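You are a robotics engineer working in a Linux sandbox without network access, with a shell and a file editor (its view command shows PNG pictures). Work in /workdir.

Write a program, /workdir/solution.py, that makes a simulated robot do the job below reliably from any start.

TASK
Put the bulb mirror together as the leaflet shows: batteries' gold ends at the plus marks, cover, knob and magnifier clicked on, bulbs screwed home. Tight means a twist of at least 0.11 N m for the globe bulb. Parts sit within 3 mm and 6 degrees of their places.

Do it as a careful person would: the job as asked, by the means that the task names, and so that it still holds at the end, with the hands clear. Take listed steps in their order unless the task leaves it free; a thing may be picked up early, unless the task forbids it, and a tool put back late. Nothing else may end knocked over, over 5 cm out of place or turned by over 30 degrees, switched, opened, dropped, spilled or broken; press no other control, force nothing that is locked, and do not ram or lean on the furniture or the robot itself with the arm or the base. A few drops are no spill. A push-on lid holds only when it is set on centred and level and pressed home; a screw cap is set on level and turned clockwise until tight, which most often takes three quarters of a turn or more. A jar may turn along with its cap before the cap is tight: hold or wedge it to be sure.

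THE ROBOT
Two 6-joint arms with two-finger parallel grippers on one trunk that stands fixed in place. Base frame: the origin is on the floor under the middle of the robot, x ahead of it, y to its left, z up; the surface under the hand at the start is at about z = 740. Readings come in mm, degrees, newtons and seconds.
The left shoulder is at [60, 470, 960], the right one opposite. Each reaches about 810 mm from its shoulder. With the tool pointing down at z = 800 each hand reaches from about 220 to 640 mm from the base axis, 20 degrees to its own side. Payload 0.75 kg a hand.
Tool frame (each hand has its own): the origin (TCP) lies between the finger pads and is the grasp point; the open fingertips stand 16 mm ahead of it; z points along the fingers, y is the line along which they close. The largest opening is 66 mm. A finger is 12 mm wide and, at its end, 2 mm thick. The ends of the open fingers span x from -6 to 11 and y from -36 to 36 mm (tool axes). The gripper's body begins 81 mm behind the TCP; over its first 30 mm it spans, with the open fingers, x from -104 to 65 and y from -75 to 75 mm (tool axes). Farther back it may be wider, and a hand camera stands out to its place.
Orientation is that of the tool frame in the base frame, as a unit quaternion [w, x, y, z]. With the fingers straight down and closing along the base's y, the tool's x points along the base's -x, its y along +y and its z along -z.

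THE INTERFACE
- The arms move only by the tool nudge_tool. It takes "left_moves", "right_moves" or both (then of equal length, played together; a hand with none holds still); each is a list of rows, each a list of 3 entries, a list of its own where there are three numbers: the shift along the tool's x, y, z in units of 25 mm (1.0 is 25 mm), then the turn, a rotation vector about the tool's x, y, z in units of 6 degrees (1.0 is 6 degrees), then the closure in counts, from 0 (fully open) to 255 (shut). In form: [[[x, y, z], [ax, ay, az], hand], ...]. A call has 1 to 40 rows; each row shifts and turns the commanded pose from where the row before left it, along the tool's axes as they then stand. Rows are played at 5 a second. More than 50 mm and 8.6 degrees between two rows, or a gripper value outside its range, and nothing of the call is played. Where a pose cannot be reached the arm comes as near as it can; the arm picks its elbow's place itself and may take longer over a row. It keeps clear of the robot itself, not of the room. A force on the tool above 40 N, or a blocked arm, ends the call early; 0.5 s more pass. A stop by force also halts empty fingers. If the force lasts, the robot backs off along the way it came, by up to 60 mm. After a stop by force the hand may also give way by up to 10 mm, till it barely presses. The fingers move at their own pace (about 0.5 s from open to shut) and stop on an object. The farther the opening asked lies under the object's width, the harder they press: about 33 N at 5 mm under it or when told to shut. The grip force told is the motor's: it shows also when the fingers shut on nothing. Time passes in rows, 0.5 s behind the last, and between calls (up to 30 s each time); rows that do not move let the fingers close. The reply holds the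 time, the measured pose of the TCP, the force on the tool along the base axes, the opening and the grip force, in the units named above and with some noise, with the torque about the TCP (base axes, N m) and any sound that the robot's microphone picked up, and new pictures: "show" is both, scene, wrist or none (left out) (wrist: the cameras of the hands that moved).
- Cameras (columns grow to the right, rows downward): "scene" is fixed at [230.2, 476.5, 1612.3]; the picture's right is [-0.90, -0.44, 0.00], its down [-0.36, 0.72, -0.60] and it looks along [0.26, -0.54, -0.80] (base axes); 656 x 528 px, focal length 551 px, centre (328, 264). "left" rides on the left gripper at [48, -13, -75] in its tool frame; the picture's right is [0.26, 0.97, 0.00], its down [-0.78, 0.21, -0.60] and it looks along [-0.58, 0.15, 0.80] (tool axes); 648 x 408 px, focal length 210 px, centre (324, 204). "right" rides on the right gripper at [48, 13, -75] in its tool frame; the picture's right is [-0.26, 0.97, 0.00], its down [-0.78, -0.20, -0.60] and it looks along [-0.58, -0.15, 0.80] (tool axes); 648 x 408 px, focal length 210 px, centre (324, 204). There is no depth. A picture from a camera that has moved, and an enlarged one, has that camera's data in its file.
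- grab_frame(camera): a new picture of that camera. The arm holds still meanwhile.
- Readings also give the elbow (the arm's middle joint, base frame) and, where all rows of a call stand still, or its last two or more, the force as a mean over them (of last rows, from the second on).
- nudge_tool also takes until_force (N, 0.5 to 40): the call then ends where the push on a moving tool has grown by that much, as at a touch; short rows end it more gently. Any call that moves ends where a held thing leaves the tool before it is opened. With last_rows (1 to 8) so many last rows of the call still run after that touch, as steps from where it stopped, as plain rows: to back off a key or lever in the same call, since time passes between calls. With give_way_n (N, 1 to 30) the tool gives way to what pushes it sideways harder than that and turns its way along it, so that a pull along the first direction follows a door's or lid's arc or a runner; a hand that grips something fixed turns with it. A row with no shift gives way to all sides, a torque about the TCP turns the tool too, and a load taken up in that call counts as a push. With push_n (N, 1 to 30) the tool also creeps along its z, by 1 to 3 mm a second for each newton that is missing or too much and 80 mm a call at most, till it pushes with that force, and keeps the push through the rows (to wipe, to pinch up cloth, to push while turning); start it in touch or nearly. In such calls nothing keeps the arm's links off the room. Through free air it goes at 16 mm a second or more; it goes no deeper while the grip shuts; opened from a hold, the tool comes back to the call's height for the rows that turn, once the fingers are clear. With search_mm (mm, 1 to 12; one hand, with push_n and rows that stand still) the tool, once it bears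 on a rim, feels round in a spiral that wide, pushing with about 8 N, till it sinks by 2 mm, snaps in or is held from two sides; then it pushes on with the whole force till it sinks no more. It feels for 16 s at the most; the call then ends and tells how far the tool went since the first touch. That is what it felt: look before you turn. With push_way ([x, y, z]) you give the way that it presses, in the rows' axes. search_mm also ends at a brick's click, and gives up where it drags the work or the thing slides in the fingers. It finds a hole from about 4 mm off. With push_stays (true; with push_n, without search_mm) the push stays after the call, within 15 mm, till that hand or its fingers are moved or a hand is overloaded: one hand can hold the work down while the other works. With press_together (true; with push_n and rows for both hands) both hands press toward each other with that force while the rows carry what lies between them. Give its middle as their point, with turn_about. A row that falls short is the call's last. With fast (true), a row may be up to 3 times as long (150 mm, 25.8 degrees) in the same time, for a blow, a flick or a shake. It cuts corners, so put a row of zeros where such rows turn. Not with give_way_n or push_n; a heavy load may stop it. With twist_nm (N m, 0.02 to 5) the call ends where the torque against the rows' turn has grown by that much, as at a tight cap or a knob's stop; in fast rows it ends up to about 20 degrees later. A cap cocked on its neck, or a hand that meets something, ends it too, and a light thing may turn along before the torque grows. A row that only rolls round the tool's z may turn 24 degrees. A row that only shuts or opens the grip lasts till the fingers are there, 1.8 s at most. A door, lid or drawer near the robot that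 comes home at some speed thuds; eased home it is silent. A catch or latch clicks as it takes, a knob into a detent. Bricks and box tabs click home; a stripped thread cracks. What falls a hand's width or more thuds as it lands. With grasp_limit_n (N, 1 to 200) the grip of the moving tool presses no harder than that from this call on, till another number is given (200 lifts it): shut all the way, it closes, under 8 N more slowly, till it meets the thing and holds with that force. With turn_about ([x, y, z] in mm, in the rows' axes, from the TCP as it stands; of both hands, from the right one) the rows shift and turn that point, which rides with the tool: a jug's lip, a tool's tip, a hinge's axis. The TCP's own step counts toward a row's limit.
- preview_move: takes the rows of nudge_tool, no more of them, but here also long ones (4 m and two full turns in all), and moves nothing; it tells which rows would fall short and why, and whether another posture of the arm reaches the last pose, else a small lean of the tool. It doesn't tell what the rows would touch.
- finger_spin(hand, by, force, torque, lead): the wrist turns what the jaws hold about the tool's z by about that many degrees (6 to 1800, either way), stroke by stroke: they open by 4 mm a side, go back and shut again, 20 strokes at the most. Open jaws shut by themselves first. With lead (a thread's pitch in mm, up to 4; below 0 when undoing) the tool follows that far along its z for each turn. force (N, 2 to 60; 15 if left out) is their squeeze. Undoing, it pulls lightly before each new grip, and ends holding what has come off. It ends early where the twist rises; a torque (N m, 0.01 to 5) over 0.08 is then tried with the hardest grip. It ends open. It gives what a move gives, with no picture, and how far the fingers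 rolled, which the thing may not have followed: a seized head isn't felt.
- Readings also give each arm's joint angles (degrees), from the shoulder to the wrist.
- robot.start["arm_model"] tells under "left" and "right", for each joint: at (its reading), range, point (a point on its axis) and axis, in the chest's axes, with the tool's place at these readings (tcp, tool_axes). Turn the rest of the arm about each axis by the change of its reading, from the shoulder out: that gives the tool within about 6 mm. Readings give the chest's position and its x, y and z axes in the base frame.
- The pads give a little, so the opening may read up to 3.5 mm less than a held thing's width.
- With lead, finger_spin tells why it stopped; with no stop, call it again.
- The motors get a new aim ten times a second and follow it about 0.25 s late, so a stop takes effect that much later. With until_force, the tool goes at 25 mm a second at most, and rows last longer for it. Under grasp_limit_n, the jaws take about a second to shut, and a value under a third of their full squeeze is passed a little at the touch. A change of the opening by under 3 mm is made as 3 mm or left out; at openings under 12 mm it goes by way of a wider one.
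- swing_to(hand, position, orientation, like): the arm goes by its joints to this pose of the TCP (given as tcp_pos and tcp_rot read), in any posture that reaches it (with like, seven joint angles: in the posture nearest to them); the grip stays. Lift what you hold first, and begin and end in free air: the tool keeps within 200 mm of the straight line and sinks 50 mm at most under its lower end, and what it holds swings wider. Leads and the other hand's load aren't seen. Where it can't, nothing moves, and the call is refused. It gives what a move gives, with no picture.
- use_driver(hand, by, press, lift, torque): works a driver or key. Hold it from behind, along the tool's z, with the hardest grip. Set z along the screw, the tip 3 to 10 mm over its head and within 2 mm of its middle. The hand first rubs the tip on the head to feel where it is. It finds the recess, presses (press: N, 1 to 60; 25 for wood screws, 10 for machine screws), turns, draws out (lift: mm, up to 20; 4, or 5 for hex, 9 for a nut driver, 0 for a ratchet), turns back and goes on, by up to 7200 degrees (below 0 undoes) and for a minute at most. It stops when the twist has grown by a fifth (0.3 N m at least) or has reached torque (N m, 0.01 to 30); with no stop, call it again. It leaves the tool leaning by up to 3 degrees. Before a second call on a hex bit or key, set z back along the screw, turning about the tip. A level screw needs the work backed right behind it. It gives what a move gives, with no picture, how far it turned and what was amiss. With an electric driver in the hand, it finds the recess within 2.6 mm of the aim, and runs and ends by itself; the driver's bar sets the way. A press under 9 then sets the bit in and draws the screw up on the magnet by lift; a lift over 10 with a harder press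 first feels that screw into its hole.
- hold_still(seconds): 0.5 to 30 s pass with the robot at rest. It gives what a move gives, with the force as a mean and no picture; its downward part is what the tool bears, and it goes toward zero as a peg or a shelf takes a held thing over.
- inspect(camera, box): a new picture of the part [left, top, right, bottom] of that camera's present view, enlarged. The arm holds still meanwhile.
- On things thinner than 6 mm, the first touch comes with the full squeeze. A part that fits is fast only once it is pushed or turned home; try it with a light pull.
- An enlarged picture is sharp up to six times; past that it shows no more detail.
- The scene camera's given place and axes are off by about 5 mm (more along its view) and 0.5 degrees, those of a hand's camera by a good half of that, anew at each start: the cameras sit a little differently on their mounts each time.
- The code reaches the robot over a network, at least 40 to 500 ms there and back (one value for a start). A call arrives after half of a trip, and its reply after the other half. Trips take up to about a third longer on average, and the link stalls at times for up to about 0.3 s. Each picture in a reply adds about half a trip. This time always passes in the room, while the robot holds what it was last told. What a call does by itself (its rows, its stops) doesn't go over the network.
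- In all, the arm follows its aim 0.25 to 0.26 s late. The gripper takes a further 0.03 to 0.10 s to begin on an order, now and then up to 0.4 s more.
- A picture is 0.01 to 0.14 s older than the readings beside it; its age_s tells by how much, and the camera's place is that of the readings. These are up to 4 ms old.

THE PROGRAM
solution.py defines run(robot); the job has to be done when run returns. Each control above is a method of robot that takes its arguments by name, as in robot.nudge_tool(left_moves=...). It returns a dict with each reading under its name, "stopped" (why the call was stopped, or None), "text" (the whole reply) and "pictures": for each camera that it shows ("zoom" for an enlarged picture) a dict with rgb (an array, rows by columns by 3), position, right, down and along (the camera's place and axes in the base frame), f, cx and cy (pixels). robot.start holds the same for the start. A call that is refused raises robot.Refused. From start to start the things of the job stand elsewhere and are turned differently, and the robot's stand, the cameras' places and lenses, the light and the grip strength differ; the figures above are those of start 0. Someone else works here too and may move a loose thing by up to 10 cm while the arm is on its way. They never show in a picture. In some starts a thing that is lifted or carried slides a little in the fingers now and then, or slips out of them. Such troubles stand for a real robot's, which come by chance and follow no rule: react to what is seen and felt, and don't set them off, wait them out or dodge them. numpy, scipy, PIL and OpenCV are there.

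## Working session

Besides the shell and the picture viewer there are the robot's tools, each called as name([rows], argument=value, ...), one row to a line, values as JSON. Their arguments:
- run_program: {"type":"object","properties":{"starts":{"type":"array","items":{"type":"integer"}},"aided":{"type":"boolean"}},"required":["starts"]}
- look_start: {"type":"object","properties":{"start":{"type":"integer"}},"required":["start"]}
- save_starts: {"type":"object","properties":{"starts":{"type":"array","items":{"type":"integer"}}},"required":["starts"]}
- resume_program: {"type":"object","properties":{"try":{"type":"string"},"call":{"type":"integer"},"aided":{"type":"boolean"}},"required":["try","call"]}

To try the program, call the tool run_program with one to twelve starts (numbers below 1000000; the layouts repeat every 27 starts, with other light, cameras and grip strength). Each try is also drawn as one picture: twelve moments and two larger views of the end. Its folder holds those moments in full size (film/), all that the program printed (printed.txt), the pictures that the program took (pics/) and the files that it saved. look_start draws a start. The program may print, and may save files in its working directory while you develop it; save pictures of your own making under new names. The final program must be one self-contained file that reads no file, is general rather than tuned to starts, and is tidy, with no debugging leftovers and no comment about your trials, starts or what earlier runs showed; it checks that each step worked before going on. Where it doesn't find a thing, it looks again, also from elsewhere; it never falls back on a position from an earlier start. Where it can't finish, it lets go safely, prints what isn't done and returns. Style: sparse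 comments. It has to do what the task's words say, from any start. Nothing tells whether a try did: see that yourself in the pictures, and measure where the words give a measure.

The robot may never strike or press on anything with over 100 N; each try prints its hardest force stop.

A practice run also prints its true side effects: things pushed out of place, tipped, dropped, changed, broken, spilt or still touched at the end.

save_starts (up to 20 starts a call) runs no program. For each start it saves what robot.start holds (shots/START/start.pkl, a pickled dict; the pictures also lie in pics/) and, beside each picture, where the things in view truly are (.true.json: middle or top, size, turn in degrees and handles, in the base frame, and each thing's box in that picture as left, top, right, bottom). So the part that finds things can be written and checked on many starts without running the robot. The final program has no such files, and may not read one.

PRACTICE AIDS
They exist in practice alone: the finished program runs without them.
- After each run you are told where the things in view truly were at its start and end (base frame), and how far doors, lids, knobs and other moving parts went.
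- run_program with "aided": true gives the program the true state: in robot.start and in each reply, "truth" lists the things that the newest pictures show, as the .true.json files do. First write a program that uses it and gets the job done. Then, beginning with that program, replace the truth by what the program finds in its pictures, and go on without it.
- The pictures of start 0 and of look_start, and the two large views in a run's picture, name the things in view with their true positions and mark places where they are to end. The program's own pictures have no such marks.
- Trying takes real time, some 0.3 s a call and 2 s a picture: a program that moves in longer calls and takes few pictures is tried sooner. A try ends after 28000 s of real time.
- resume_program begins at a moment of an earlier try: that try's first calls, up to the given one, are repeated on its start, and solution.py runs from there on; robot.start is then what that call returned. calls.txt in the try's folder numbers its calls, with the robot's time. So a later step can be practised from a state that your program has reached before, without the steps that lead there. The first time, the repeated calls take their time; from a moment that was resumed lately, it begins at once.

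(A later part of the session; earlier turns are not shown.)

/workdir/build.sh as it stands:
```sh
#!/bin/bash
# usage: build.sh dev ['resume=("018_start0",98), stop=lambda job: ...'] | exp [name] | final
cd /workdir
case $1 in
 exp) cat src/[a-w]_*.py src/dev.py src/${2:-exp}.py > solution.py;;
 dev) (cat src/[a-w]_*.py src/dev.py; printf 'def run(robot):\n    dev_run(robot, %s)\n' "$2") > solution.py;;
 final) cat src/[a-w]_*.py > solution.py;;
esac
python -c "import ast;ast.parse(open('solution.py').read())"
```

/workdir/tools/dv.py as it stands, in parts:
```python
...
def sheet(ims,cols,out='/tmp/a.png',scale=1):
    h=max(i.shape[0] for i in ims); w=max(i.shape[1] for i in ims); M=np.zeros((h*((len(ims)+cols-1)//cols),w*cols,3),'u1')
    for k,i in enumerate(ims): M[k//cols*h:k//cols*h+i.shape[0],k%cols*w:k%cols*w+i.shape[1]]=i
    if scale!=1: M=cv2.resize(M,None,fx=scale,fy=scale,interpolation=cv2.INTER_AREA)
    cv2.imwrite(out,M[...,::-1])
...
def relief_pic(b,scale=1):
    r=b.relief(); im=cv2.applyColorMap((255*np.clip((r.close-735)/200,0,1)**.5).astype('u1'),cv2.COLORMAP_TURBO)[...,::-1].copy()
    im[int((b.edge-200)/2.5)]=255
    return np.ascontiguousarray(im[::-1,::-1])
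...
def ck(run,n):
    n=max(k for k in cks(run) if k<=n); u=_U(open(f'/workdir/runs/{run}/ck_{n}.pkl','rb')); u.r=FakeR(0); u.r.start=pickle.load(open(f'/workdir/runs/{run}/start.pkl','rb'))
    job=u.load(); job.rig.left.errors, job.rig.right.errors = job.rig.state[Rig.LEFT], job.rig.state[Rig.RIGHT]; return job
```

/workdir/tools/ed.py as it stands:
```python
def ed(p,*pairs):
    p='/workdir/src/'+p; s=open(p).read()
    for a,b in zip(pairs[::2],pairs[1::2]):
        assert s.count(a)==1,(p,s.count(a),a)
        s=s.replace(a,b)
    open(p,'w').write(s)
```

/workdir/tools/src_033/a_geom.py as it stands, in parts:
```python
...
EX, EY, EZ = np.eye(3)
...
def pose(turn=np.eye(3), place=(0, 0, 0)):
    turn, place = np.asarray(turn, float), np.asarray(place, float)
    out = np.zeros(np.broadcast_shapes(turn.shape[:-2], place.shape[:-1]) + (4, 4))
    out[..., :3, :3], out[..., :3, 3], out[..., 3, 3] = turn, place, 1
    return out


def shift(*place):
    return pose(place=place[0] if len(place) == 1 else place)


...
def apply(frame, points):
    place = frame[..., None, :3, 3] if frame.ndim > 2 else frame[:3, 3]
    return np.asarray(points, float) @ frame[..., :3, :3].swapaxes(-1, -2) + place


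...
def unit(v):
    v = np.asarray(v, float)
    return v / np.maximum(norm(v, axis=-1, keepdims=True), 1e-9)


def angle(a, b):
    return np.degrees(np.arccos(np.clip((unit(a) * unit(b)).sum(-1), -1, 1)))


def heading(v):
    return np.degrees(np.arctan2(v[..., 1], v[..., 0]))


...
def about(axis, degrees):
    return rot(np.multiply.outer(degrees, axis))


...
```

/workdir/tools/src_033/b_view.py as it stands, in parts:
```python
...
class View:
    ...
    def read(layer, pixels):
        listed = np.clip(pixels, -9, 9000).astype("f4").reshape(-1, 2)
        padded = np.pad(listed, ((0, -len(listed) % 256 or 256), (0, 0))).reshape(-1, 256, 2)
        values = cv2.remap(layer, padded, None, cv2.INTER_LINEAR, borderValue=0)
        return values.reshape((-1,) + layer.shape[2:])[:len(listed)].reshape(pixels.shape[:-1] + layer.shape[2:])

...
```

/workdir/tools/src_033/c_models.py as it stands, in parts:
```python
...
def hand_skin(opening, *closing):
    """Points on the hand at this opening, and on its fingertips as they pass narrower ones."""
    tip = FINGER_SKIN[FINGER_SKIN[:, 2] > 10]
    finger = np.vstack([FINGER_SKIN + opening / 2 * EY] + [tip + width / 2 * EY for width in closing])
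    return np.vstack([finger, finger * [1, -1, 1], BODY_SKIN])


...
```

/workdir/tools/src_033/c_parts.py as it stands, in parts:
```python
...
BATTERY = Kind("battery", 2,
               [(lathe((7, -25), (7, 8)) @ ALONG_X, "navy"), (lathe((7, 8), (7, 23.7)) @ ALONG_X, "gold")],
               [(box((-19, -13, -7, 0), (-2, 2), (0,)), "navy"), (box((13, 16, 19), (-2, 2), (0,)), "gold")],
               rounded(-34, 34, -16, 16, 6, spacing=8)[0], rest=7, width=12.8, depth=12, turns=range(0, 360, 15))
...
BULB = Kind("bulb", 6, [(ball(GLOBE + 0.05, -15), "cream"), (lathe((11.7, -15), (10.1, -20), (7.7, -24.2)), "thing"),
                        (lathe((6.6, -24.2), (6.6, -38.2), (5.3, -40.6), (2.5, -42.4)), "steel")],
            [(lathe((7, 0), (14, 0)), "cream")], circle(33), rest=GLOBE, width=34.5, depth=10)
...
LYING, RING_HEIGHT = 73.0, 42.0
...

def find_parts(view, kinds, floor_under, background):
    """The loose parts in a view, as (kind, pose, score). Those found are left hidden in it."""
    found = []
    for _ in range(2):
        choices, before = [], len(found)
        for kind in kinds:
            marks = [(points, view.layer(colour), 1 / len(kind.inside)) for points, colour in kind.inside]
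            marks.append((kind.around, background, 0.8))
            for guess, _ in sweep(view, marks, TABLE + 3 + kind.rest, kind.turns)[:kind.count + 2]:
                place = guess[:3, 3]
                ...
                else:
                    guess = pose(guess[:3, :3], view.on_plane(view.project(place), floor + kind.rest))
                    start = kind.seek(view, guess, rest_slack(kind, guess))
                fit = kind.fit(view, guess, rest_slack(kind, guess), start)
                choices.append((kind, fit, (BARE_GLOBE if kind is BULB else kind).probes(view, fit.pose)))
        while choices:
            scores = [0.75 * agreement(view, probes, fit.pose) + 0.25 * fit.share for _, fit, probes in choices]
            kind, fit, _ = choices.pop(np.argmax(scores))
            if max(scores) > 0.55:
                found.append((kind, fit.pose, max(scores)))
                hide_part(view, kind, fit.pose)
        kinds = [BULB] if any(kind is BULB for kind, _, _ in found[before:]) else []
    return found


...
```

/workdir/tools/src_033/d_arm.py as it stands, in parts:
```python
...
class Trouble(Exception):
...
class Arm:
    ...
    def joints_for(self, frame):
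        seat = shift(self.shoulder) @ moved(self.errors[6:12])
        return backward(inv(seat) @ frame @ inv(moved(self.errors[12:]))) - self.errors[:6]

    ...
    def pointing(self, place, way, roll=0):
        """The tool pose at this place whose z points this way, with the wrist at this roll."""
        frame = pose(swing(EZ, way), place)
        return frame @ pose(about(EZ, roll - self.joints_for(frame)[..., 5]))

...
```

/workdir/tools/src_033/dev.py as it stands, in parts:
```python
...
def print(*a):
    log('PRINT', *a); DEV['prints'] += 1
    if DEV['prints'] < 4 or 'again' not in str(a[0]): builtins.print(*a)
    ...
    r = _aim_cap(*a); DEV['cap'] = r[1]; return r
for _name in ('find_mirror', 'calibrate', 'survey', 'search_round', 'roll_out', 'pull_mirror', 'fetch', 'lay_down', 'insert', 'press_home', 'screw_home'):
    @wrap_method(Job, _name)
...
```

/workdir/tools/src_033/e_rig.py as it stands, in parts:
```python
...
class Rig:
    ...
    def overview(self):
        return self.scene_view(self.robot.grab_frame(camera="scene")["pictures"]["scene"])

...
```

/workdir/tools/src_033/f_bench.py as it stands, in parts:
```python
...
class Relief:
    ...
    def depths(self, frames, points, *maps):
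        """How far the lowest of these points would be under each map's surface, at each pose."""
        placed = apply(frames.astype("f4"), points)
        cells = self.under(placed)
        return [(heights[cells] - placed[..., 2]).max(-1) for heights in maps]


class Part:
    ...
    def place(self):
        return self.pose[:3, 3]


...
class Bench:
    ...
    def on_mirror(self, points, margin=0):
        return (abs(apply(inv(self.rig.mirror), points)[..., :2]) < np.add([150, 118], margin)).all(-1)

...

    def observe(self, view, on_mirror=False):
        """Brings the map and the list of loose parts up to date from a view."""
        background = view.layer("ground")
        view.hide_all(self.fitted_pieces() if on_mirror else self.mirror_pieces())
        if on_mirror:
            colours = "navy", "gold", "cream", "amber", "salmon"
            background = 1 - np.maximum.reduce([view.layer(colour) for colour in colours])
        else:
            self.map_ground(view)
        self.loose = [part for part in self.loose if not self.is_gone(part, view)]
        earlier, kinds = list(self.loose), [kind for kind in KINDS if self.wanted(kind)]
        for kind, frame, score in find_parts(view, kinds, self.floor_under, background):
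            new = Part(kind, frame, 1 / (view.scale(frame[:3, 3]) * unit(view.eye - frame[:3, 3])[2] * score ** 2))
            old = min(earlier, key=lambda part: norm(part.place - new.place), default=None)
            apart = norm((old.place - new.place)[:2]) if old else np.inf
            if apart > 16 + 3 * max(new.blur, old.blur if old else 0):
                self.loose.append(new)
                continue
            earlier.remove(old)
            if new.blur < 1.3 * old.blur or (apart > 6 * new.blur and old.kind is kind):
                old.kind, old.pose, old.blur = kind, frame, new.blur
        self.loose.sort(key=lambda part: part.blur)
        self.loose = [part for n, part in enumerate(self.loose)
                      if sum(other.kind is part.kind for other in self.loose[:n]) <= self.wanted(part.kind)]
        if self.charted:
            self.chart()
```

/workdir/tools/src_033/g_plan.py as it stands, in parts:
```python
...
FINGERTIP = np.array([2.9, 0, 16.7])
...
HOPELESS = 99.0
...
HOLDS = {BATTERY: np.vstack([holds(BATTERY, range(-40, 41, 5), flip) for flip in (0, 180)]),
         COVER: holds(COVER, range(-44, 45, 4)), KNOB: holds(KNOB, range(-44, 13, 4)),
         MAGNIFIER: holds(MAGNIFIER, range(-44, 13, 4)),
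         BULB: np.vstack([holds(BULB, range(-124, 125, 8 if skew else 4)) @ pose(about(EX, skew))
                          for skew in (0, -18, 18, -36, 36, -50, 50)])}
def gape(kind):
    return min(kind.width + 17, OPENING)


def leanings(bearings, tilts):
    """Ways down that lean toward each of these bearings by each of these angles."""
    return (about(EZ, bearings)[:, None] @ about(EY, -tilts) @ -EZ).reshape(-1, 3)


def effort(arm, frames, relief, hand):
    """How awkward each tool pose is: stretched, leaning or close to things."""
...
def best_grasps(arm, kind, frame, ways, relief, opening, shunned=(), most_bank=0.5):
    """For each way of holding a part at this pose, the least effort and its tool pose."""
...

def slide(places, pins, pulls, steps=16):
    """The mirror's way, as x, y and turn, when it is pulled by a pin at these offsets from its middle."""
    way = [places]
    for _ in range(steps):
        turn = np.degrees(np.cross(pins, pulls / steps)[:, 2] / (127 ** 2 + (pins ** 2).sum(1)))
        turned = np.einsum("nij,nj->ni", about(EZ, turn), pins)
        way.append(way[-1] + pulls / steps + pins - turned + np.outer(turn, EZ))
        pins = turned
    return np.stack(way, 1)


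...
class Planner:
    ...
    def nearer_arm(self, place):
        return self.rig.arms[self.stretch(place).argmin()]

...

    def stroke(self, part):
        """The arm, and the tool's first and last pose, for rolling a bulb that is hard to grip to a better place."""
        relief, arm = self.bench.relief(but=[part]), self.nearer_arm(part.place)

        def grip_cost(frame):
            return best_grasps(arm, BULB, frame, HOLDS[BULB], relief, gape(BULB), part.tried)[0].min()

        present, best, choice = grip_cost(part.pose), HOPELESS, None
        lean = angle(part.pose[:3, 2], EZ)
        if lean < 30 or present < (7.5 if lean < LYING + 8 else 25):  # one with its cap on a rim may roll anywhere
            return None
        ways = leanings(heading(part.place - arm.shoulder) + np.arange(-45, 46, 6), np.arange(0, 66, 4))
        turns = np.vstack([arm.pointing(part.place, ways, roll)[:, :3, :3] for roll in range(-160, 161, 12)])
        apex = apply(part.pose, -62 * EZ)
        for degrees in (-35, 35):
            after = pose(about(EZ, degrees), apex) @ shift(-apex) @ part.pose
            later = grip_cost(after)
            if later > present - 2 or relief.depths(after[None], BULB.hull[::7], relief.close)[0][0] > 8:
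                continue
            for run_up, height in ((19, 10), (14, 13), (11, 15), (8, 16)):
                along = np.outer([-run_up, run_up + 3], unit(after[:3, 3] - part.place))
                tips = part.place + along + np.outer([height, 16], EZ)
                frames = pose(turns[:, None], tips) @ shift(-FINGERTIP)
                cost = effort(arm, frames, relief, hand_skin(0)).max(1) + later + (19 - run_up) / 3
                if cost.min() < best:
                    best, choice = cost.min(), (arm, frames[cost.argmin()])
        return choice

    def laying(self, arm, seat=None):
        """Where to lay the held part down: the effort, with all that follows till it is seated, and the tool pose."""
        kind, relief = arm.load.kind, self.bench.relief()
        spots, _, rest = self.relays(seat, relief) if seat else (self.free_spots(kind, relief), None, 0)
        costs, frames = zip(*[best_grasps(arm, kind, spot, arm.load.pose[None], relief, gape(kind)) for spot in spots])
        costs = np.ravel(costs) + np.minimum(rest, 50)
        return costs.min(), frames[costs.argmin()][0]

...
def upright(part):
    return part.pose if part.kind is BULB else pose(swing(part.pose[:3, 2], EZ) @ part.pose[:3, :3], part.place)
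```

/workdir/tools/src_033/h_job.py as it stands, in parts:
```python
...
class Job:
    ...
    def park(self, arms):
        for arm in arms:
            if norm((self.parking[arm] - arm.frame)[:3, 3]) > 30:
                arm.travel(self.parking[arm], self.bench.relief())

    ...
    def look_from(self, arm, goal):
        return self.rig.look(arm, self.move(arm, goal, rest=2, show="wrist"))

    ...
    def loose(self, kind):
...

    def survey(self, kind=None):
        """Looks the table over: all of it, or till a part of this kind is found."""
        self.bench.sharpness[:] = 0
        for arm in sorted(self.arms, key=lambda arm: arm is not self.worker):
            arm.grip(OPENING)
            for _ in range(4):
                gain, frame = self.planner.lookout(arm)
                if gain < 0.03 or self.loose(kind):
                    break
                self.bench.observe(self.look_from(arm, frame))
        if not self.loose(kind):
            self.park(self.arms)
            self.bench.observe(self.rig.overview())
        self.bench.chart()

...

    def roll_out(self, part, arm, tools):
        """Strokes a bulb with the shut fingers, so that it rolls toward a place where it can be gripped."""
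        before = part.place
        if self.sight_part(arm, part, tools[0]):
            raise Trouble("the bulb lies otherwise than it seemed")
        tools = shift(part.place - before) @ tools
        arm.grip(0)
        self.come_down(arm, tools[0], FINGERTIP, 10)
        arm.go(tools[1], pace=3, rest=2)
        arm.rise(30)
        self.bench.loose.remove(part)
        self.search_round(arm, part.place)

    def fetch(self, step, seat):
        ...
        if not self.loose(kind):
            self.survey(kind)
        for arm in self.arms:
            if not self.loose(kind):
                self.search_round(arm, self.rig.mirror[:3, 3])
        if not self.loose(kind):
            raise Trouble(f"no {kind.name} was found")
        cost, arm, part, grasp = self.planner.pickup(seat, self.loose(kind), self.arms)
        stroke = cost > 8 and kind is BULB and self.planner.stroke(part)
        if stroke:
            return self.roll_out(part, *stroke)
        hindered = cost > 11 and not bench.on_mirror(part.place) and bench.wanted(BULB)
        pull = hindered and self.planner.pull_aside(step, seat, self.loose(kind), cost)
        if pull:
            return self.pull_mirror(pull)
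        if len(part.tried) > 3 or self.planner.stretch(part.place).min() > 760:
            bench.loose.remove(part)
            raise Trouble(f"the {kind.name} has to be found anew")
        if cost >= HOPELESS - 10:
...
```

View /tmp/a.png

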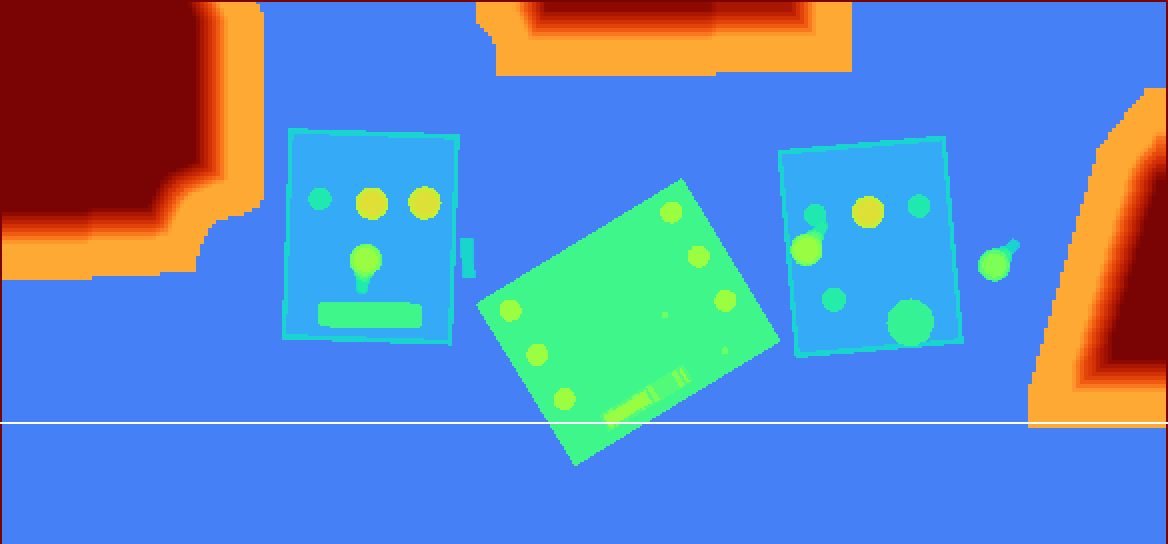

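```bash
cd /workdir && cat > /tmp/e1.py <<'EOF'
exec(open('/workdir/tools/ed.py').read())
s=open('/workdir/src/g_plan.py').read()
a=s.index('    def stroke(self, part):'); b=s.index('    def laying(self')
new='''    def stroke(self, part):
        """The arm, and the tool's first and last pose, for stroking a part that is hard to grip to a better place."""
        kind, relief, arm = part.kind, self.bench.relief(but=[part]), self.nearer_arm(part.place)

        def grip_cost(frame):
            return best_grasps(arm, kind, frame, HOLDS[kind], relief, gape(kind), part.tried)[0].min()

        present, best, choice = grip_cost(upright(part)), HOPELESS, None
        lean = angle(part.pose[:3, 2], EZ)
        bearable = 7.5 if kind is BULB and lean < LYING + 8 else 25  # a bulb with its cap on a rim may roll anywhere
        if present < bearable or (kind is BULB and lean < 30) or self.bench.on_mirror(part.place):
            return None
        ways = leanings(heading(part.place - arm.shoulder) + np.arange(-45, 46, 6), np.arange(0, 66, 4))
        turns = np.vstack([arm.pointing(part.place, ways, roll)[:, :3, :3] for roll in range(-160, 161, 12)])
        for after, tracks in strokes(part):
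            later, clash = grip_cost(after), relief.depths(after[None], kind.hull[::7], relief.close)[0][0]
            if later > present - 2 or clash > (8 if kind is BULB else 4):
                continue
            for risk, track in enumerate(tracks):
                frames = pose(turns[:, None], part.place + track) @ shift(-FINGERTIP)
                cost = effort(arm, frames, relief, hand_skin(0)).max(1) + later + 1.3 * risk
                if cost.min() < best:
                    best, choice = cost.min(), (arm, frames[cost.argmin()])
        return choice

'''
s=s[:a]+new+s[b:]
s=s.replace('''def slide(places, pins''','''def strokes(part):
    """Poses that the shut fingers could roll or shove a part to, each with tracks for their tips, the surest first."""
    frame, hull = upright(part), part.kind.hull
    if part.kind is BULB:
        apex = apply(frame, -62 * EZ)
        for degrees in (-35, 35):
            after = pose(about(EZ, degrees), apex) @ shift(-apex) @ frame
            way = unit(after[:3, 3] - part.place)
            yield after, [np.outer([-run_up, run_up + 3], way) + np.outer([height, 16], EZ)
                          for run_up, height in ((19, 10), (14, 13), (11, 15), (8, 16))]
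        return
    for side in (EX, -EX, EY, -EY):
        way, back, top = frame[:3, :3] @ side, (hull @ side).min(), hull[:, 2].max()
        yield shift(16 * way) @ frame, [np.outer([back - gap, back + 15], way) + (top - depth) * EZ
                                        for gap, depth in ((4, 4), (1, 3), (-2, 2.5))]


def slide(places, pins''')
open('/workdir/src/g_plan.py','w').write(s)
ed('h_job.py','''    def roll_out(self, part, arm, tools):
        """Strokes a bulb with the shut fingers, so that it rolls toward a place where it can be gripped."""''','''    def stroke_out(self, part, arm, tools):
        """Strokes a part with the shut fingers, so that it rolls or slides to where it can be gripped."""''',
'''            raise Trouble("the bulb lies otherwise than it seemed")''','''            raise Trouble(f"the {part.kind.name} lies otherwise than it seemed")''',
'''        stroke = cost > 8 and kind is BULB and self.planner.stroke(part)
        if stroke:
            return self.roll_out(part, *stroke)''','''        stroke = cost > 8 and self.planner.stroke(part)
        if stroke:
            return self.stroke_out(part, *stroke)''')
ed('dev.py',"'roll_out'","'stroke_out'")
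EOF
python /tmp/e1.py; grep -n "roll_out\|ROLL_OUT" tools/*.py src/[a-h]*.py | cut -c1-160
cat > /tmp/t1.py <<'EOF'
exec(open('/workdir/tools/dv.py').read())
job=ck('033_start40',129)
b=job.bench; part=job.loose(BATTERY)[0]; part.tried=[]
t=time.time(); r=job.planner.stroke(part); print(time.time()-t)
arm,tools=r
print(arm.side, apply(tools,FINGERTIP[None])[:,0]-part.place, arm.joints_for(tools), angle(tools[:,:3,2],-EZ), tools[0,:3,1])
relief=b.relief(but=[part])
for after,tr in strokes(part):
    print(after[:3,3]-part.place, best_grasps(arm,BATTERY,after,HOLDS[BATTERY],relief,gape(BATTERY))[0].min(), relief.depths(after[None], BATTERY.hull[::7], relief.close)[0][0])
EOF
python /tmp/t1.py;  awk -F'[][ ]' '$2>=100 && $2<=135' runs/033_start40/log.txt | grep -v " mirror [lr]" | cut -c1-150
```

```text
0.8135147094726562
left [[-0.49  7.99  4.  ]
 [ 0.49 -7.99  4.  ]] [[-40.54  67.2  132.17  15.15  49.5   67.79]
 [-41.72  69.92 137.7   15.02  52.48  67.27]] [20. 20.] [ 0.83 -0.45  0.33]
[15.97  0.97 -0.  ] 99.00000000000047 0.510192121737191
[-15.97  -0.97   0.  ] 99.00000000000047 0.510192121737191
[-0.97 15.97 -0.  ] 7.821922669752825 12.950307328300596
[  0.97 -15.97   0.  ] 1.765194604677606 0.510192121737191
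[100 257] settle x4 z 764.6 elbow 119 tilt 25 off [-0.1 -0.5 0.1] F [-3.4 1.4 1.4] w 30.0
[103 260] fit battery held share 0.89 hits 50 change [0. 0.5 0.1 -0.2 0.1 1. ] true-est [-1.4 4.3 0.1] tilt 7/1
[103 260] INSERT left battery 2
[105 265] fit battery held share 0.86 hits 49 change [-0. -0. 0.2 0.3 0.5 0.2] true-est [-0.3 3. 0.2] tilt 7/1
[110 270] settle x4 z 791.0 elbow 138 tilt 25 off [-0.3 -1.3 0.8] F [1.5 -1.6 0.9] w 13.0
[115 275] settle x4 z 791.0 elbow 139 tilt 25 off [-0.2 -0.3 -0.5] F [-2.7 6.4 1.4] w 13.0
[117 276] lower x2 z 776.0 elbow 138 tilt 25 off [0.2 -1.7 10.6] F [-1.2 0.7 3.4] w 13.0
[118 277] bear5 from 10.6 off [-1.3 0.6 4.9] F [0.1 1.1 1.2] w 13.0
[119 278] bear5s from 4.9 off [-1.3 0.6 3.2] F [2.8 -5.2 6.5] w 13.0
[120 279] text: nudge_tool heard: snap
[120 279] bear13s from 3.2 off [-1. 1.4 -1.4] F [0.3 0. 13. ] w 13.0
[123 283] PRESS_HOME battery 2
[126 286] fit battery share 0.80 hits 85 change [0. -1.1 -0.5 -1.8 -0.3 1.4] true-est [2.1 1.5 -1.4] tilt 7/1
[126 286] FETCH battery 1
[126 286] pickup battery 1 cost 8.0 left [557.1 86.1 746.8] tilt 25 q [-43. 71. 137. 25. 51. -59.]
[128 290] loose bu(553,220) bu(623,212) co(484,215) ba(556,93) bu(546,-565) ma(475,-460) kn(503,-365) bu(624,147) bu(612,-408) bu(565,-331)
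[129 290] fit battery share 0.98 hits 107 change [-0. -0. 0. -0.4 -0.3 0.6] true-est [-1.5 3.9 0.5] tilt 49/0
[129 290] pickup battery 1 cost 102.1 left [555.5 93.1 746.5] tilt 0 q [-37. 89. 178. 2. 90. -43.]
[129 290] PRINT the battery lies otherwise than it seemed; trying again
[129 290] FETCH battery 1
[129 290] pickup battery 1 cost 99.6 right [555.5 93.1 746.5] tilt 0 q [49. 89. 178. 2. 87. -135.]
[131 301] loose bu(553,220) bu(623,212) co(484,215) ba(556,93) bu(546,-565) ma(475,-460) kn(503,-365) bu(624,147) bu(612,-408) bu(565,-331)
[132 301] fit battery share 0.96 hits 99 change [-0. -0.1 -0.1 -0.3 -0.2 0.6] true-est [-1.6 4.6 0.3] tilt 49/0
[132 301] PRINT the battery cannot be gripped as it seemed to lie; trying again
[132 301] FETCH battery 1
[132 301] pickup battery 1 cost 99.6 right [555.6 92.4 746.7] tilt 0 q [49. 89. 178. 2. 87. -135.]
[134 310] loose bu(553,220) bu(623,212) co(484,215) ba(556,93) bu(546,-565) ma(475,-460) kn(503,-365) bu(624,147) bu(612,-408) bu(565,-331)
[135 310] fit battery share 0.99 hits 103 change [-0. -0.1 0.2 -0.3 -0.1 0.6] true-est [-1.6 4.4 0.5] tilt 49/0
[135 310] PRINT the battery cannot be gripped as it seemed to lie; trying again
[135 310] FETCH battery 1
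[135 310] pickup battery 1 cost 99.6 right [555.6 92.6 746.5] tilt 0 q [49. 89. 178. 2. 87. -135.]
```

```bash
cd /workdir && cat > /tmp/e2.py <<'EOF'
exec(open('/workdir/tools/ed.py').read())
ed('g_plan.py','''        bearable = 7.5 if kind is BULB and lean < LYING + 8 else 25  # a bulb with its cap on a rim may roll anywhere
        if present < bearable or (kind is BULB and lean < 30) or self.bench.on_mirror(part.place):
            return None
''','''        # A bulb that stands in a ring won't roll, and one with its cap on a rim may roll anywhere.
        bearable = 12 if kind is not BULB else np.inf if lean < 30 else 7.5 if lean < LYING + 8 else 25
        if present < bearable:
            return None
''')
ed('c_parts.py','''def find_parts(view, kinds, floor_under, background):
    """The loose parts in a view, as (kind, pose, score). Those found are left hidden in it."""''','''def find_parts(view, kinds, floor_under, background, missed=None):
    """The loose parts in a view, as (kind, pose, score). For a kind that is missed, a fainter likeness will do."""''',
'''            if max(scores) > 0.55:''','''            if max(scores) > (0.43 if kind is missed else 0.55):''')
ed('f_bench.py','def observe(self, view, on_mirror=False):','def observe(self, view, on_mirror=False, missed=None):',
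'find_parts(view, kinds, self.floor_under, background):','find_parts(view, kinds, self.floor_under, background, missed):')
ed('h_job.py','''                self.bench.observe(self.look_from(arm, frame))
        if not self.loose(kind):
            self.park(self.arms)
            self.bench.observe(self.rig.overview())''','''                self.bench.observe(self.look_from(arm, frame), missed=kind)
        if not self.loose(kind):
            self.park(self.arms)
            self.bench.observe(self.rig.overview(), missed=kind)''')
EOF
python /tmp/e2.py; python tools/lint.py; grep -n '.\{121,\}' src/[a-h]_*.py; grep -n "no bulb\|SURVEY" runs/033_start74/log.txt | head -20; ls runs/033_start74 | tr '\n' ' '
./build.sh dev 'resume=("033_start40",129), stop=lambda job: job.bench.steps[0][0].done and job.bench.steps[0][1].done'
```

```text
unused ['run']
undefined {'namedtuple'}
17:[23 94] SURVEY
335:[707 1435] SURVEY bulb
353:[725 1507] PRINT no bulb was found; trying again
355:[725 1507] SURVEY bulb
373:[745 1594] PRINT no bulb was found; trying again
375:[745 1594] SURVEY bulb
393:[763 1670] PRINT no bulb was found; trying again
395:[763 1670] SURVEY bulb
calls.txt ck_0.pkl ck_104.pkl ck_117.pkl ck_123.pkl ck_136.pkl ck_153.pkl ck_156.pkl ck_16.pkl ck_169.pkl ck_182.pkl ck_204.pkl ck_218.pkl ck_23.pkl ck_232.pkl ck_247.pkl ck_250.pkl ck_263.pkl ck_278.pkl ck_297.pkl ck_311.pkl ck_325.pkl ck_36.pkl ck_369.pkl ck_383.pkl ck_397.pkl ck_445.pkl ck_460.pkl ck_479.pkl ck_49.pkl ck_525.pkl ck_539.pkl ck_558.pkl ck_600.pkl ck_614.pkl ck_62.pkl ck_620.pkl ck_633.pkl ck_657.pkl ck_707.pkl ck_725.pkl ck_745.pkl ck_76.pkl ck_763.pkl ck_787.pkl ck_800.pkl ck_807.pkl ck_820.pkl ck_839.pkl ck_9.pkl ck_91.pkl dev.pkl film film.png log.txt pics printed.txt solution.py start.pkl 
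```

resume_program(try="033_start40", call=129, aided=true)

```text
start 40: the program ran to its end; ended at 401 s after 69 calls; force stops 0; side effects: none; picture: runs/034_start40/film.png
truly, at the start (base frame, mm): bulb mirror middle [618.0, -102.0, 762.0], turned -80.0 degrees; battery middle [556.0, 90.0, 747.0], turned 2.0 degrees; battery middle [531.0, 172.0, 752.0], turned -91.0 degrees; battery cover middle [482.0, 218.0, 756.0], turned -91.0 degrees; dimmer knob middle [505.0, -360.0, 753.0], turned -86.0 degrees; round magnifier middle [478.0, -456.0, 755.0], turned 177.0 degrees; globe bulb middle [540.0, 226.0, 760.0], turned -113.0 degrees; globe bulb middle [622.0, 217.0, 775.0], turned -91.0 degrees; globe bulb middle [621.0, 152.0, 775.0], turned -91.0 degrees; globe bulb middle [575.0, -333.0, 760.0], turned -82.0 degrees; globe bulb middle [614.0, -403.0, 775.0], turned -86.0 degrees; globe bulb middle [558.0, -568.0, 755.0], turned -82.0 degrees; bulb tray middle [569.0, -406.0, 749.0], turned -86.0 degrees
truly, at the end (base frame, mm): bulb mirror middle [475.0, -105.0, 762.0], turned -58.0 degrees; battery middle [395.0, -152.0, 776.0], turned -58.0 degrees; battery middle [366.0, -103.0, 776.0], turned -59.0 degrees; battery cover middle [482.0, 218.0, 756.0], turned -91.0 degrees; dimmer knob middle [505.0, -360.0, 753.0], turned -86.0 degrees; round magnifier middle [478.0, -456.0, 755.0], turned 177.0 degrees; globe bulb middle [540.0, 226.0, 760.0], turned -114.0 degrees; globe bulb middle [622.0, 217.0, 775.0], turned -91.0 degrees; globe bulb middle [621.0, 152.0, 775.0], turned -91.0 degrees; globe bulb middle [575.0, -333.0, 760.0], turned -82.0 degrees; globe bulb middle [614.0, -403.0, 775.0], turned -86.0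 degrees; globe bulb middle [558.0, -568.0, 755.0], turned -82.0 degrees; bulb tray middle [569.0, -406.0, 749.0], turned -86.0 degrees; battery tray middle [577.0, 217.0, 749.0], turned -91.0 degrees
```

```bash
cd /workdir && grep -v " mirror [lr]" runs/034_start40/log.txt | cut -c1-170; head -20 src/a_geom.py; ./build.sh dev 'resume=("033_start74",707), stop=lambda job: DEV["n"]>730 or job.loose(BULB)'
```

```text
[129 0] FETCH battery 1
[129 0] pickup battery 1 cost 99.6 right [555.5 93.1 746.5] tilt 0 q [49. 89. 178. 2. 87. -135.]
[129 0] STROKE_OUT left 
[131 298] loose bu(553,220) bu(623,212) co(484,215) bu(622,147) ba(555,93) bu(546,-565) ma(475,-460) kn(503,-365) bu(612,-408) bu(565,-331)
[132 298] fit battery share 0.89 hits 107 change [0. -0.1 0.2 -0.3 0.1 0.7] true-est [-1.1 4.4 0.2] tilt 49/0
[138 305] settle x4 z 760.8 elbow 132 tilt 20 off [0. -0.2 -1. ] F [-0.9 0.1 1.6] w 0.0
[141 308] lower x3 z 750.8 elbow 132 tilt 20 off [0.5 0.2 3.7] F [-5.2 3.4 7.2] w 0.0
[143 312] SEARCH_ROUND left 
[145 316] loose bu(622,147) bu(553,220) bu(623,212) co(483,215) bu(546,-565) ba(555,85) ma(475,-460) kn(503,-365) bu(612,-408) bu(565,-331)
[145 316] loose bu(622,147) bu(553,220) bu(623,212) co(483,215) bu(546,-565) ba(555,85) ma(475,-460) kn(503,-365) bu(612,-408) bu(565,-331)
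[145 316] FETCH battery 1
[145 316] pickup battery 1 cost 6.9 left [554.8 85.2 746.9] tilt 20 q [-43. 73. 142. 19. 57. 125.]
[147 322] loose bu(622,147) ba(555,86) bu(623,212) bu(552,220) co(483,215) bu(546,-565) ma(475,-460) kn(503,-365) bu(612,-408) bu(565,-331)
[148 322] fit battery share 1.00 hits 128 change [-0. -0. -0. -0.2 -0.1 0.2] true-est [-0.7 3.4 0.3] tilt 11/0
[148 322] pickup battery 1 cost 7.0 left [554.7 85.6 746.7] tilt 20 q [-43. 74. 144. 19. 59. -55.]
[155 335] settle x4 z 759.9 elbow 145 tilt 20 off [-0.6 -0.5 -0. ] F [-4.5 4.4 1.8] w 30.0
[158 338] fit battery held share 0.85 hits 50 change [0. 0.7 0.6 0.5 0.4 0.9] true-est [-1.1 3.9 0.2] tilt 11/1
[158 338] INSERT left battery 1
[158 338] LAY_DOWN left 
[162 346] lower x3 z 759.6 elbow 130 tilt 21 off [-1. -0. 0.7] F [-3.5 4.4 6.3] w 13.0
[164 348] FETCH battery 1
[164 348] pickup battery 1 cost 1.8 right [389.5 81.5 746.8] tilt 25 q [57. 68. 131. 12. 37. 159.]
[167 361] loose bu(622,147) ba(390,82) bu(623,212) bu(552,220) co(483,215) bu(546,-565) ma(475,-460) kn(503,-365) bu(612,-408) bu(565,-331)
[168 361] fit battery share 0.99 hits 128 change [0. -0.1 -0. -0.1 0.3 0.2] true-est [-0.5 3.3 -0.1] tilt 11/0
[168 361] pickup battery 1 cost 1.7 right [389.5 81.7 747.1] tilt 25 q [57. 68. 133. 11. 39. -20.]
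[175 374] settle x4 z 760.4 elbow 133 tilt 25 off [-0.1 -0.3 0.5] F [-4. -5.5 1.8] w 29.8
[178 377] fit battery held share 0.92 hits 54 change [0. 0. -0.2 1.1 0.4 0.7] true-est [-1.7 2.5 -0.5] tilt 12/1
[178 377] INSERT right battery 1
[180 383] fit battery held share 0.90 hits 53 change [0. 0.1 0.2 0.1 -0.2 0.1] true-est [0.4 3.5 -0.6] tilt 12/0
[185 388] settle x4 z 791.0 elbow 106 tilt 25 off [-0.6 -0.1 -0.9] F [0.5 -0.6 1.2] w 13.0
[189 392] lower x4 z 776.0 elbow 105 tilt 25 off [-0.7 1.2 3.9] F [-2.5 0.4 6. ] w 13.0
[190 392] bear5 from 3.9 off [-0.7 1.1 3.7] F [-2.1 0. 8.3] w 13.0
[191 393] bear5s from 3.7 off [-1.4 1. 2.7] F [0.7 -5.8 6.3] w 13.0
[192 394] text: nudge_tool heard: snap
[192 394] bear13s from 2.7 off [-1.8 0.8 -0.8] F [4.9 -2.7 11.1] w 13.0
[195 397] PRESS_HOME battery 1
[198 400] fit battery share 0.77 hits 81 change [-0. -0.7 0.8 -2.4 -0.4 1.8] true-est [1.4 1.3 -1.8] tilt 11/1
[198 400] STOPPED
[198 400] END
"""Assembles the bulb mirror: batteries, cover, knob, magnifier, then the six bulbs."""
import math
import re
from collections import namedtuple

import cv2
import numpy as np
from numpy.linalg import inv, norm
from scipy.spatial.transform import Rotation

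EX, EY, EZ = np.eye(3)
TABLE = 740.0
CHANCE = np.random.default_rng(0)


# ---------------------------------------------------------------- geometry (mm, degrees)

def rot(vector):
    vector = np.radians(np.asarray(vector, float))
    size = norm(vector, axis=-1)[..., None, None]
```

resume_program(try="033_start74", call=707, aided=true)

```text
start 74: the program ran to its end; ended at 1501 s after 24 calls; force stops 0; side effects: none; picture: runs/035_start74/film.png
truly, at the start (base frame, mm): bulb mirror middle [597.0, -102.0, 762.0], turned -90.0 degrees; battery middle [409.0, 190.0, 747.0], turned -162.0 degrees; battery middle [415.0, 82.0, 747.0], turned 13.0 degrees; battery cover middle [518.0, 233.0, 756.0], turned -91.0 degrees; dimmer knob middle [464.0, -349.0, 753.0], turned -123.0 degrees; round magnifier middle [523.0, -483.0, 755.0], turned 17.0 degrees; globe bulb middle [599.0, 372.0, 755.0], turned 128.0 degrees; globe bulb middle [583.0, 264.0, 760.0], turned -100.0 degrees; globe bulb middle [607.0, 173.0, 760.0], turned 154.0 degrees; globe bulb middle [583.0, -322.0, 761.0], turned -23.0 degrees; globe bulb middle [611.0, -404.0, 775.0], turned -90.0 degrees; globe bulb middle [670.0, -556.0, 755.0], turned -44.0 degrees; battery tray middle [613.0, 230.0, 749.0], turned -91.0 degrees
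truly, at the end (base frame, mm): bulb mirror middle [458.0, -42.0, 762.0], turned -95.0 degrees; battery cover middle [368.0, -4.0, 777.0], turned -95.0 degrees; dimmer knob middle [359.0, -119.0, 774.0], turned -78.0 degrees; round magnifier middle [438.0, -84.0, 777.0], turned 52.0 degrees; globe bulb middle [604.0, 372.0, 755.0], turned 156.0 degrees; globe bulb middle [557.0, 68.0, 797.0], turned 162.0 degrees; globe bulb middle [473.0, -161.0, 797.0], turned 156.0 degrees; globe bulb middle [537.0, -167.0, 797.0], turned -120.0 degrees; globe bulb middle [492.0, 74.0, 797.0], turned -75.0 degrees; globe bulb middle [428.0, 79.0, 797.0], turned -159.0 degrees; battery tray middle [613.0, 230.0, 749.0], turned -91.0 degrees; wash tub middle [744.0, 521.0, 785.0], turned -89.0 degrees; blue pyjama top middle [747.0, 530.0, 775.0], its own corners (two of the hem, then the upper outer ends) [[668.0, 525.0, 745.0], [740.0, 533.0, 745.0], [798.0, 433.0, 745.0], [691.0, 606.0, 745.0]], the middle of its top edge [832.0, 508.0, 749.0], 20% lying open; bulb tray middle [566.0, -405.0, 749.0], turned -90.0 degrees
```

```bash
cd /workdir && grep -v " mirror [lr]" runs/035_start74/log.txt | cut -c1-170;  awk -F'[][ ]' '$2>=760 && $2<=840' runs/033_start74/log.txt | grep -v " mirror [lr]" | cut -c1-150 | head -60
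```

```text
[707 0] FETCH right bulb 3
[707 0] SURVEY bulb
[709 1441] loose 
[710 1446] loose 
[711 1450] loose 
[712 1455] loose 
[715 1468] loose bu(592,384)
[715 1468] pickup right bulb 3 cost 19.4 left [592.2 384.4 758.8] tilt 32 q [-3. 51. 96. -46. 25. 43.]
[715 1468] STROKE_OUT left 
[717 1476] loose bu(592,385)
[718 1476] fit bulb share 0.76 hits 124 change [-0.5 0. 0. 0.2 0. -0.1] true-est [3.9 -2.2 0.7] tilt 72/70
[724 1487] settle x4 z 784.3 elbow 101 tilt 24 off [0.3 -0.5 -0.7] F [0.2 -1.3 2.7] w 0.0
[727 1490] lower x3 z 774.3 elbow 100 tilt 24 off [0.8 1.5 1.2] F [1. -0.1 3. ] w 0.0
[729 1496] SEARCH_ROUND left 
[731 1501] loose bu(598,385)
[731 1501] STOPPED
[731 1501] END
[760 1656] loose 
[760 1656] loose 
[760 1656] SEARCH_ROUND right 
[763 1670] loose 
[763 1670] loose 
[763 1670] PRINT no bulb was found; trying again
[763 1670] FETCH right bulb 3
[763 1670] SURVEY bulb
[765 1678] loose 
[766 1683] loose 
[767 1686] loose 
[768 1690] loose 
[771 1703] loose bu(592,384)
[771 1703] pickup right bulb 3 cost 18.6 left [592.1 384.4 758.4] tilt 26 q [-4. 53. 101. -29. 30. 19.]
[771 1703] ROLL_OUT left 
[773 1711] loose bu(592,385)
[774 1711] fit bulb share 0.67 hits 108 change [-0.9 0.2 0. 0.4 -0.1 -0.4] true-est [4.2 -2. 0.7] tilt 72/70
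[780 1722] settle x4 z 784.3 elbow 100 tilt 24 off [-0.5 -0.1 -0.2] F [-3.8 0.1 1.5] w 0.0
[783 1725] lower x3 z 774.3 elbow 100 tilt 24 off [1. -0.3 1.6] F [-3.4 0.9 3.4] w 0.0
[785 1730] SEARCH_ROUND left 
[787 1736] loose bu(585,381)
[787 1736] FETCH right bulb 3
[787 1736] pickup right bulb 3 cost 8.3 left [585. 381.3 758.4] tilt 40 q [-1. 51. 89. -76. 23. 82.]
[789 1745] loose bu(585,381)
[790 1745] fit bulb share 0.74 hits 109 change [1.3 1.9 -0. 0.4 -0.6 -0.6] true-est [4.4 -2. 0.7] tilt 73/72
[790 1745] pickup right bulb 3 cost 8.2 left [585.7 381.2 757.8] tilt 36 q [-3. 50. 90. -65. 20. -94.]
[797 1764] settle x4 z 767.9 elbow 90 tilt 36 off [0.7 -0.3 -0.2] F [-2.4 1.6 2.9] w 51.6
[800 1768] fit bulb held share 0.77 hits 106 change [0.5 -1.3 -1.6 -0.6 -0.3 -0.5] true-est [5.4 -1. 0.2] tilt 72/71
[800 1768] cap score 1.83 change [0.4 0.5 -0.5] true-est [5.4 -0.9 0. ] tilt 72/72
[800 1768] INSERT left right bulb 3
[800 1768] LAY_DOWN left 
[805 1785] lower x3 z 768.1 elbow 95 tilt 40 off [1. 3.7 -0.6] F [-3.2 3.2 2.5] w 35.8
[807 1788] FETCH right bulb 3
[807 1788] pickup right bulb 3 cost 2.1 left [408.1 366.5 757.7] tilt 33 q [-36. 44. 77. 44. 50. 42.]
[809 1794] loose bu(407,368)
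[810 1794] fit bulb share 0.77 hits 127 change [0.1 -3.4 -0. -0.4 -0.1 0.3] true-est [5.2 -2.2 0.5] tilt 72/69
[810 1794] pickup right bulb 3 cost 1.9 left [407.2 368.1 758.6] tilt 25 q [-32. 41. 75. 38. 45. 51.]
[817 1805] settle x4 z 766.5 elbow 75 tilt 25 off [-0.3 0.8 -0.4] F [-1.5 1.4 2.8] w 51.7
[820 1809] fit bulb held share 0.84 hits 122 change [-0.1 -0.9 1.8 0.8 -0.1 0.1] true-est [4.5 -1.6 1. ] tilt 73/69
[820 1809] cap score 1.82 change [-0.4 -2.4 0.5] true-est [4.3 -1.9 0.4] tilt 73/72
[820 1809] INSERT left right bulb 3
[822 1815] fit bulb held share 0.80 hits 117 change [0.7 -1.4 0.7 0.2 0.3 0.1] true-est [4.3 -1.1 0.5] tilt 1/1
[822 1815] cap score 1.86 change [0.1 0.3 -0.2] true-est [4.7 -1.4 0.7] tilt 1/0
[827 1824] settle x4 z 787.0 elbow 139 tilt 46 off [-0.7 1.2 -0.6] F [-3.3 8.5 1.3] w 35.1
[832 1831] settle x4 z 787.0 elbow 140 tilt 46 off [-0.2 0.2 -0.6] F [-3.4 8.6 1.5] w 35.1
[835 1835] lower x3 z 775.0 elbow 140 tilt 46 off [1.3 -0.8 2.7] F [-1.6 4.8 1.7] w 35.1
[836 1836] bear2 from 2.7 off [0.4 -0.3 0.9] F [1. -1.2 2.2] w 35.1
[839 1840] SCREW_HOME right bulb 3 right 
```

```bash
cd /workdir && ls runs/035_start74 | tr '\n' ' '; cat > /tmp/t1.py <<'EOF'
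exec(open('/workdir/tools/dv.py').read())
for run,n in (('035_start74',731),('033_start74',787)):
  job=ck(run,n)
  b=job.bench; part=job.loose(BULB)[0]; part.tried=[]
  arm=job.rig.left
  relief=b.relief(but=[part]); print(run, part.place, heading(-part.pose[:3,2]), best_grasps(arm,BULB,part.pose,HOLDS[BULB],relief,gape(BULB))[0].min())
  ways = leanings(heading(part.place - arm.shoulder) + np.arange(-45, 46, 6), np.arange(0, 66, 4))
  turns = np.vstack([arm.pointing(part.place, ways, roll)[:, :3, :3] for roll in range(-160, 161, 12)])
  for after,tr in strokes(part):
    print(after[:3,3]-part.place, best_grasps(arm,BULB,after,HOLDS[BULB],relief,gape(BULB))[0].min(), relief.depths(after[None], BULB.hull[::7], relief.close)[0][0],
      [round(effort(arm,pose(turns[:, None], part.place + track) @ shift(-FINGERTIP),relief,hand_skin(0)).max(1).min(),1) for track in tr])
  print(job.planner.stroke(part) is not None)
  ims=[relief_pic(b)[:200,:250]] if n==731 else ims+[relief_pic(b)[:200,:250]]
sheet(ims,2,scale=2.2)
EOF
python /tmp/t1.py
```

```text
calls.txt ck_707.pkl ck_731.pkl dev.pkl film film.png log.txt pics printed.txt solution.py start.pkl 035_start74 [598.13 384.75 758.74] -77.25269583450371 8.934093192347337
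[35.27 -2.93  0.  ] 99.0 92.0046621910476 [np.float64(99.0), np.float64(99.0), np.float64(99.0), np.float64(99.0)]
[-30.58 -17.83   0.  ] 0.5772864088052341 4.024021856966442 [np.float64(99.0), np.float64(99.0), np.float64(99.0), np.float64(3.2)]
True
033_start74 [584.98 381.34 758.4 ] -67.54145280381753 2.70048470910279
[35.01  3.04  0.  ] 99.0 92.28113743602387 [np.float64(99.0), np.float64(2.4), np.float64(1.0), np.float64(0.9)]
[-26.93 -22.57   0.  ] 0.5456838284024534 10.452105779723752 [np.float64(1.1), np.float64(0.9), np.float64(0.8), np.float64(0.8)]
False
```

View /tmp/a.png

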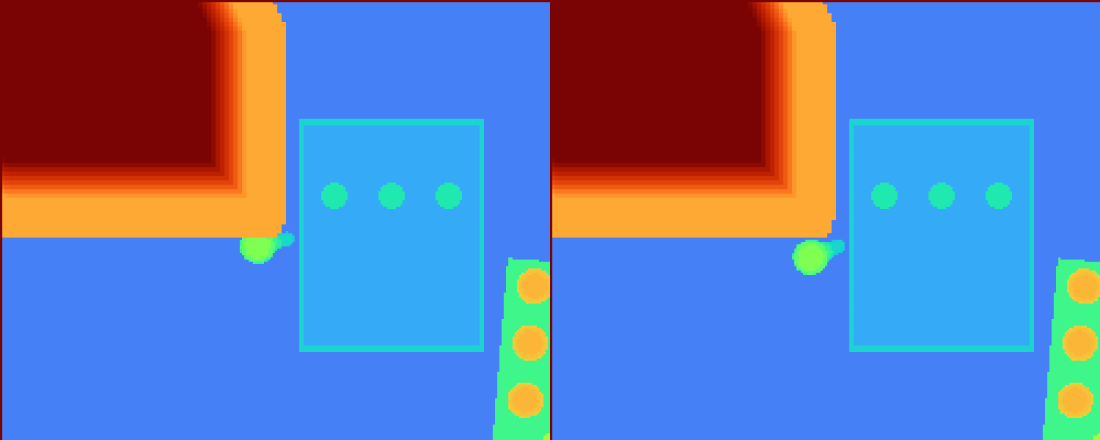

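```bash
cd /workdir && ./build.sh dev 'resume=("035_start74",731), stop=lambda job: DEV["n"]>860'
```

```text
(no output)
```

resume_program(try="035_start74", call=731, aided=true)

```text
start 74: the program ran to its end; ended at 1749 s after 128 calls; force stops 0; side effects: none; picture: runs/036_start74/film.png
truly, at the start (base frame, mm): bulb mirror middle [597.0, -102.0, 762.0], turned -90.0 degrees; battery middle [409.0, 190.0, 747.0], turned -162.0 degrees; battery middle [415.0, 82.0, 747.0], turned 13.0 degrees; battery cover middle [518.0, 233.0, 756.0], turned -91.0 degrees; dimmer knob middle [464.0, -349.0, 753.0], turned -123.0 degrees; round magnifier middle [523.0, -483.0, 755.0], turned 17.0 degrees; globe bulb middle [599.0, 372.0, 755.0], turned 128.0 degrees; globe bulb middle [583.0, 264.0, 760.0], turned -100.0 degrees; globe bulb middle [607.0, 173.0, 760.0], turned 154.0 degrees; globe bulb middle [583.0, -322.0, 761.0], turned -23.0 degrees; globe bulb middle [611.0, -404.0, 775.0], turned -90.0 degrees; globe bulb middle [670.0, -556.0, 755.0], turned -44.0 degrees; battery tray middle [613.0, 230.0, 749.0], turned -91.0 degrees
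truly, at the end (base frame, mm): bulb mirror middle [456.0, -42.0, 762.0], turned -95.0 degrees; battery cover middle [368.0, -3.0, 777.0], turned -95.0 degrees; dimmer knob middle [357.0, -118.0, 774.0], turned -78.0 degrees; round magnifier middle [436.0, -84.0, 777.0], turned 52.0 degrees; globe bulb middle [405.0, -155.0, 797.0], turned -102.0 degrees; globe bulb middle [557.0, 67.0, 797.0], turned 162.0 degrees; globe bulb middle [470.0, -161.0, 797.0], turned 155.0 degrees; globe bulb middle [535.0, -168.0, 797.0], turned -121.0 degrees; globe bulb middle [492.0, 74.0, 797.0], turned -76.0 degrees; globe bulb middle [428.0, 80.0, 797.0], turned -159.0 degrees; bulb tray middle [566.0, -405.0, 749.0], turned -90.0 degrees
The bulb mirror is put together.
```

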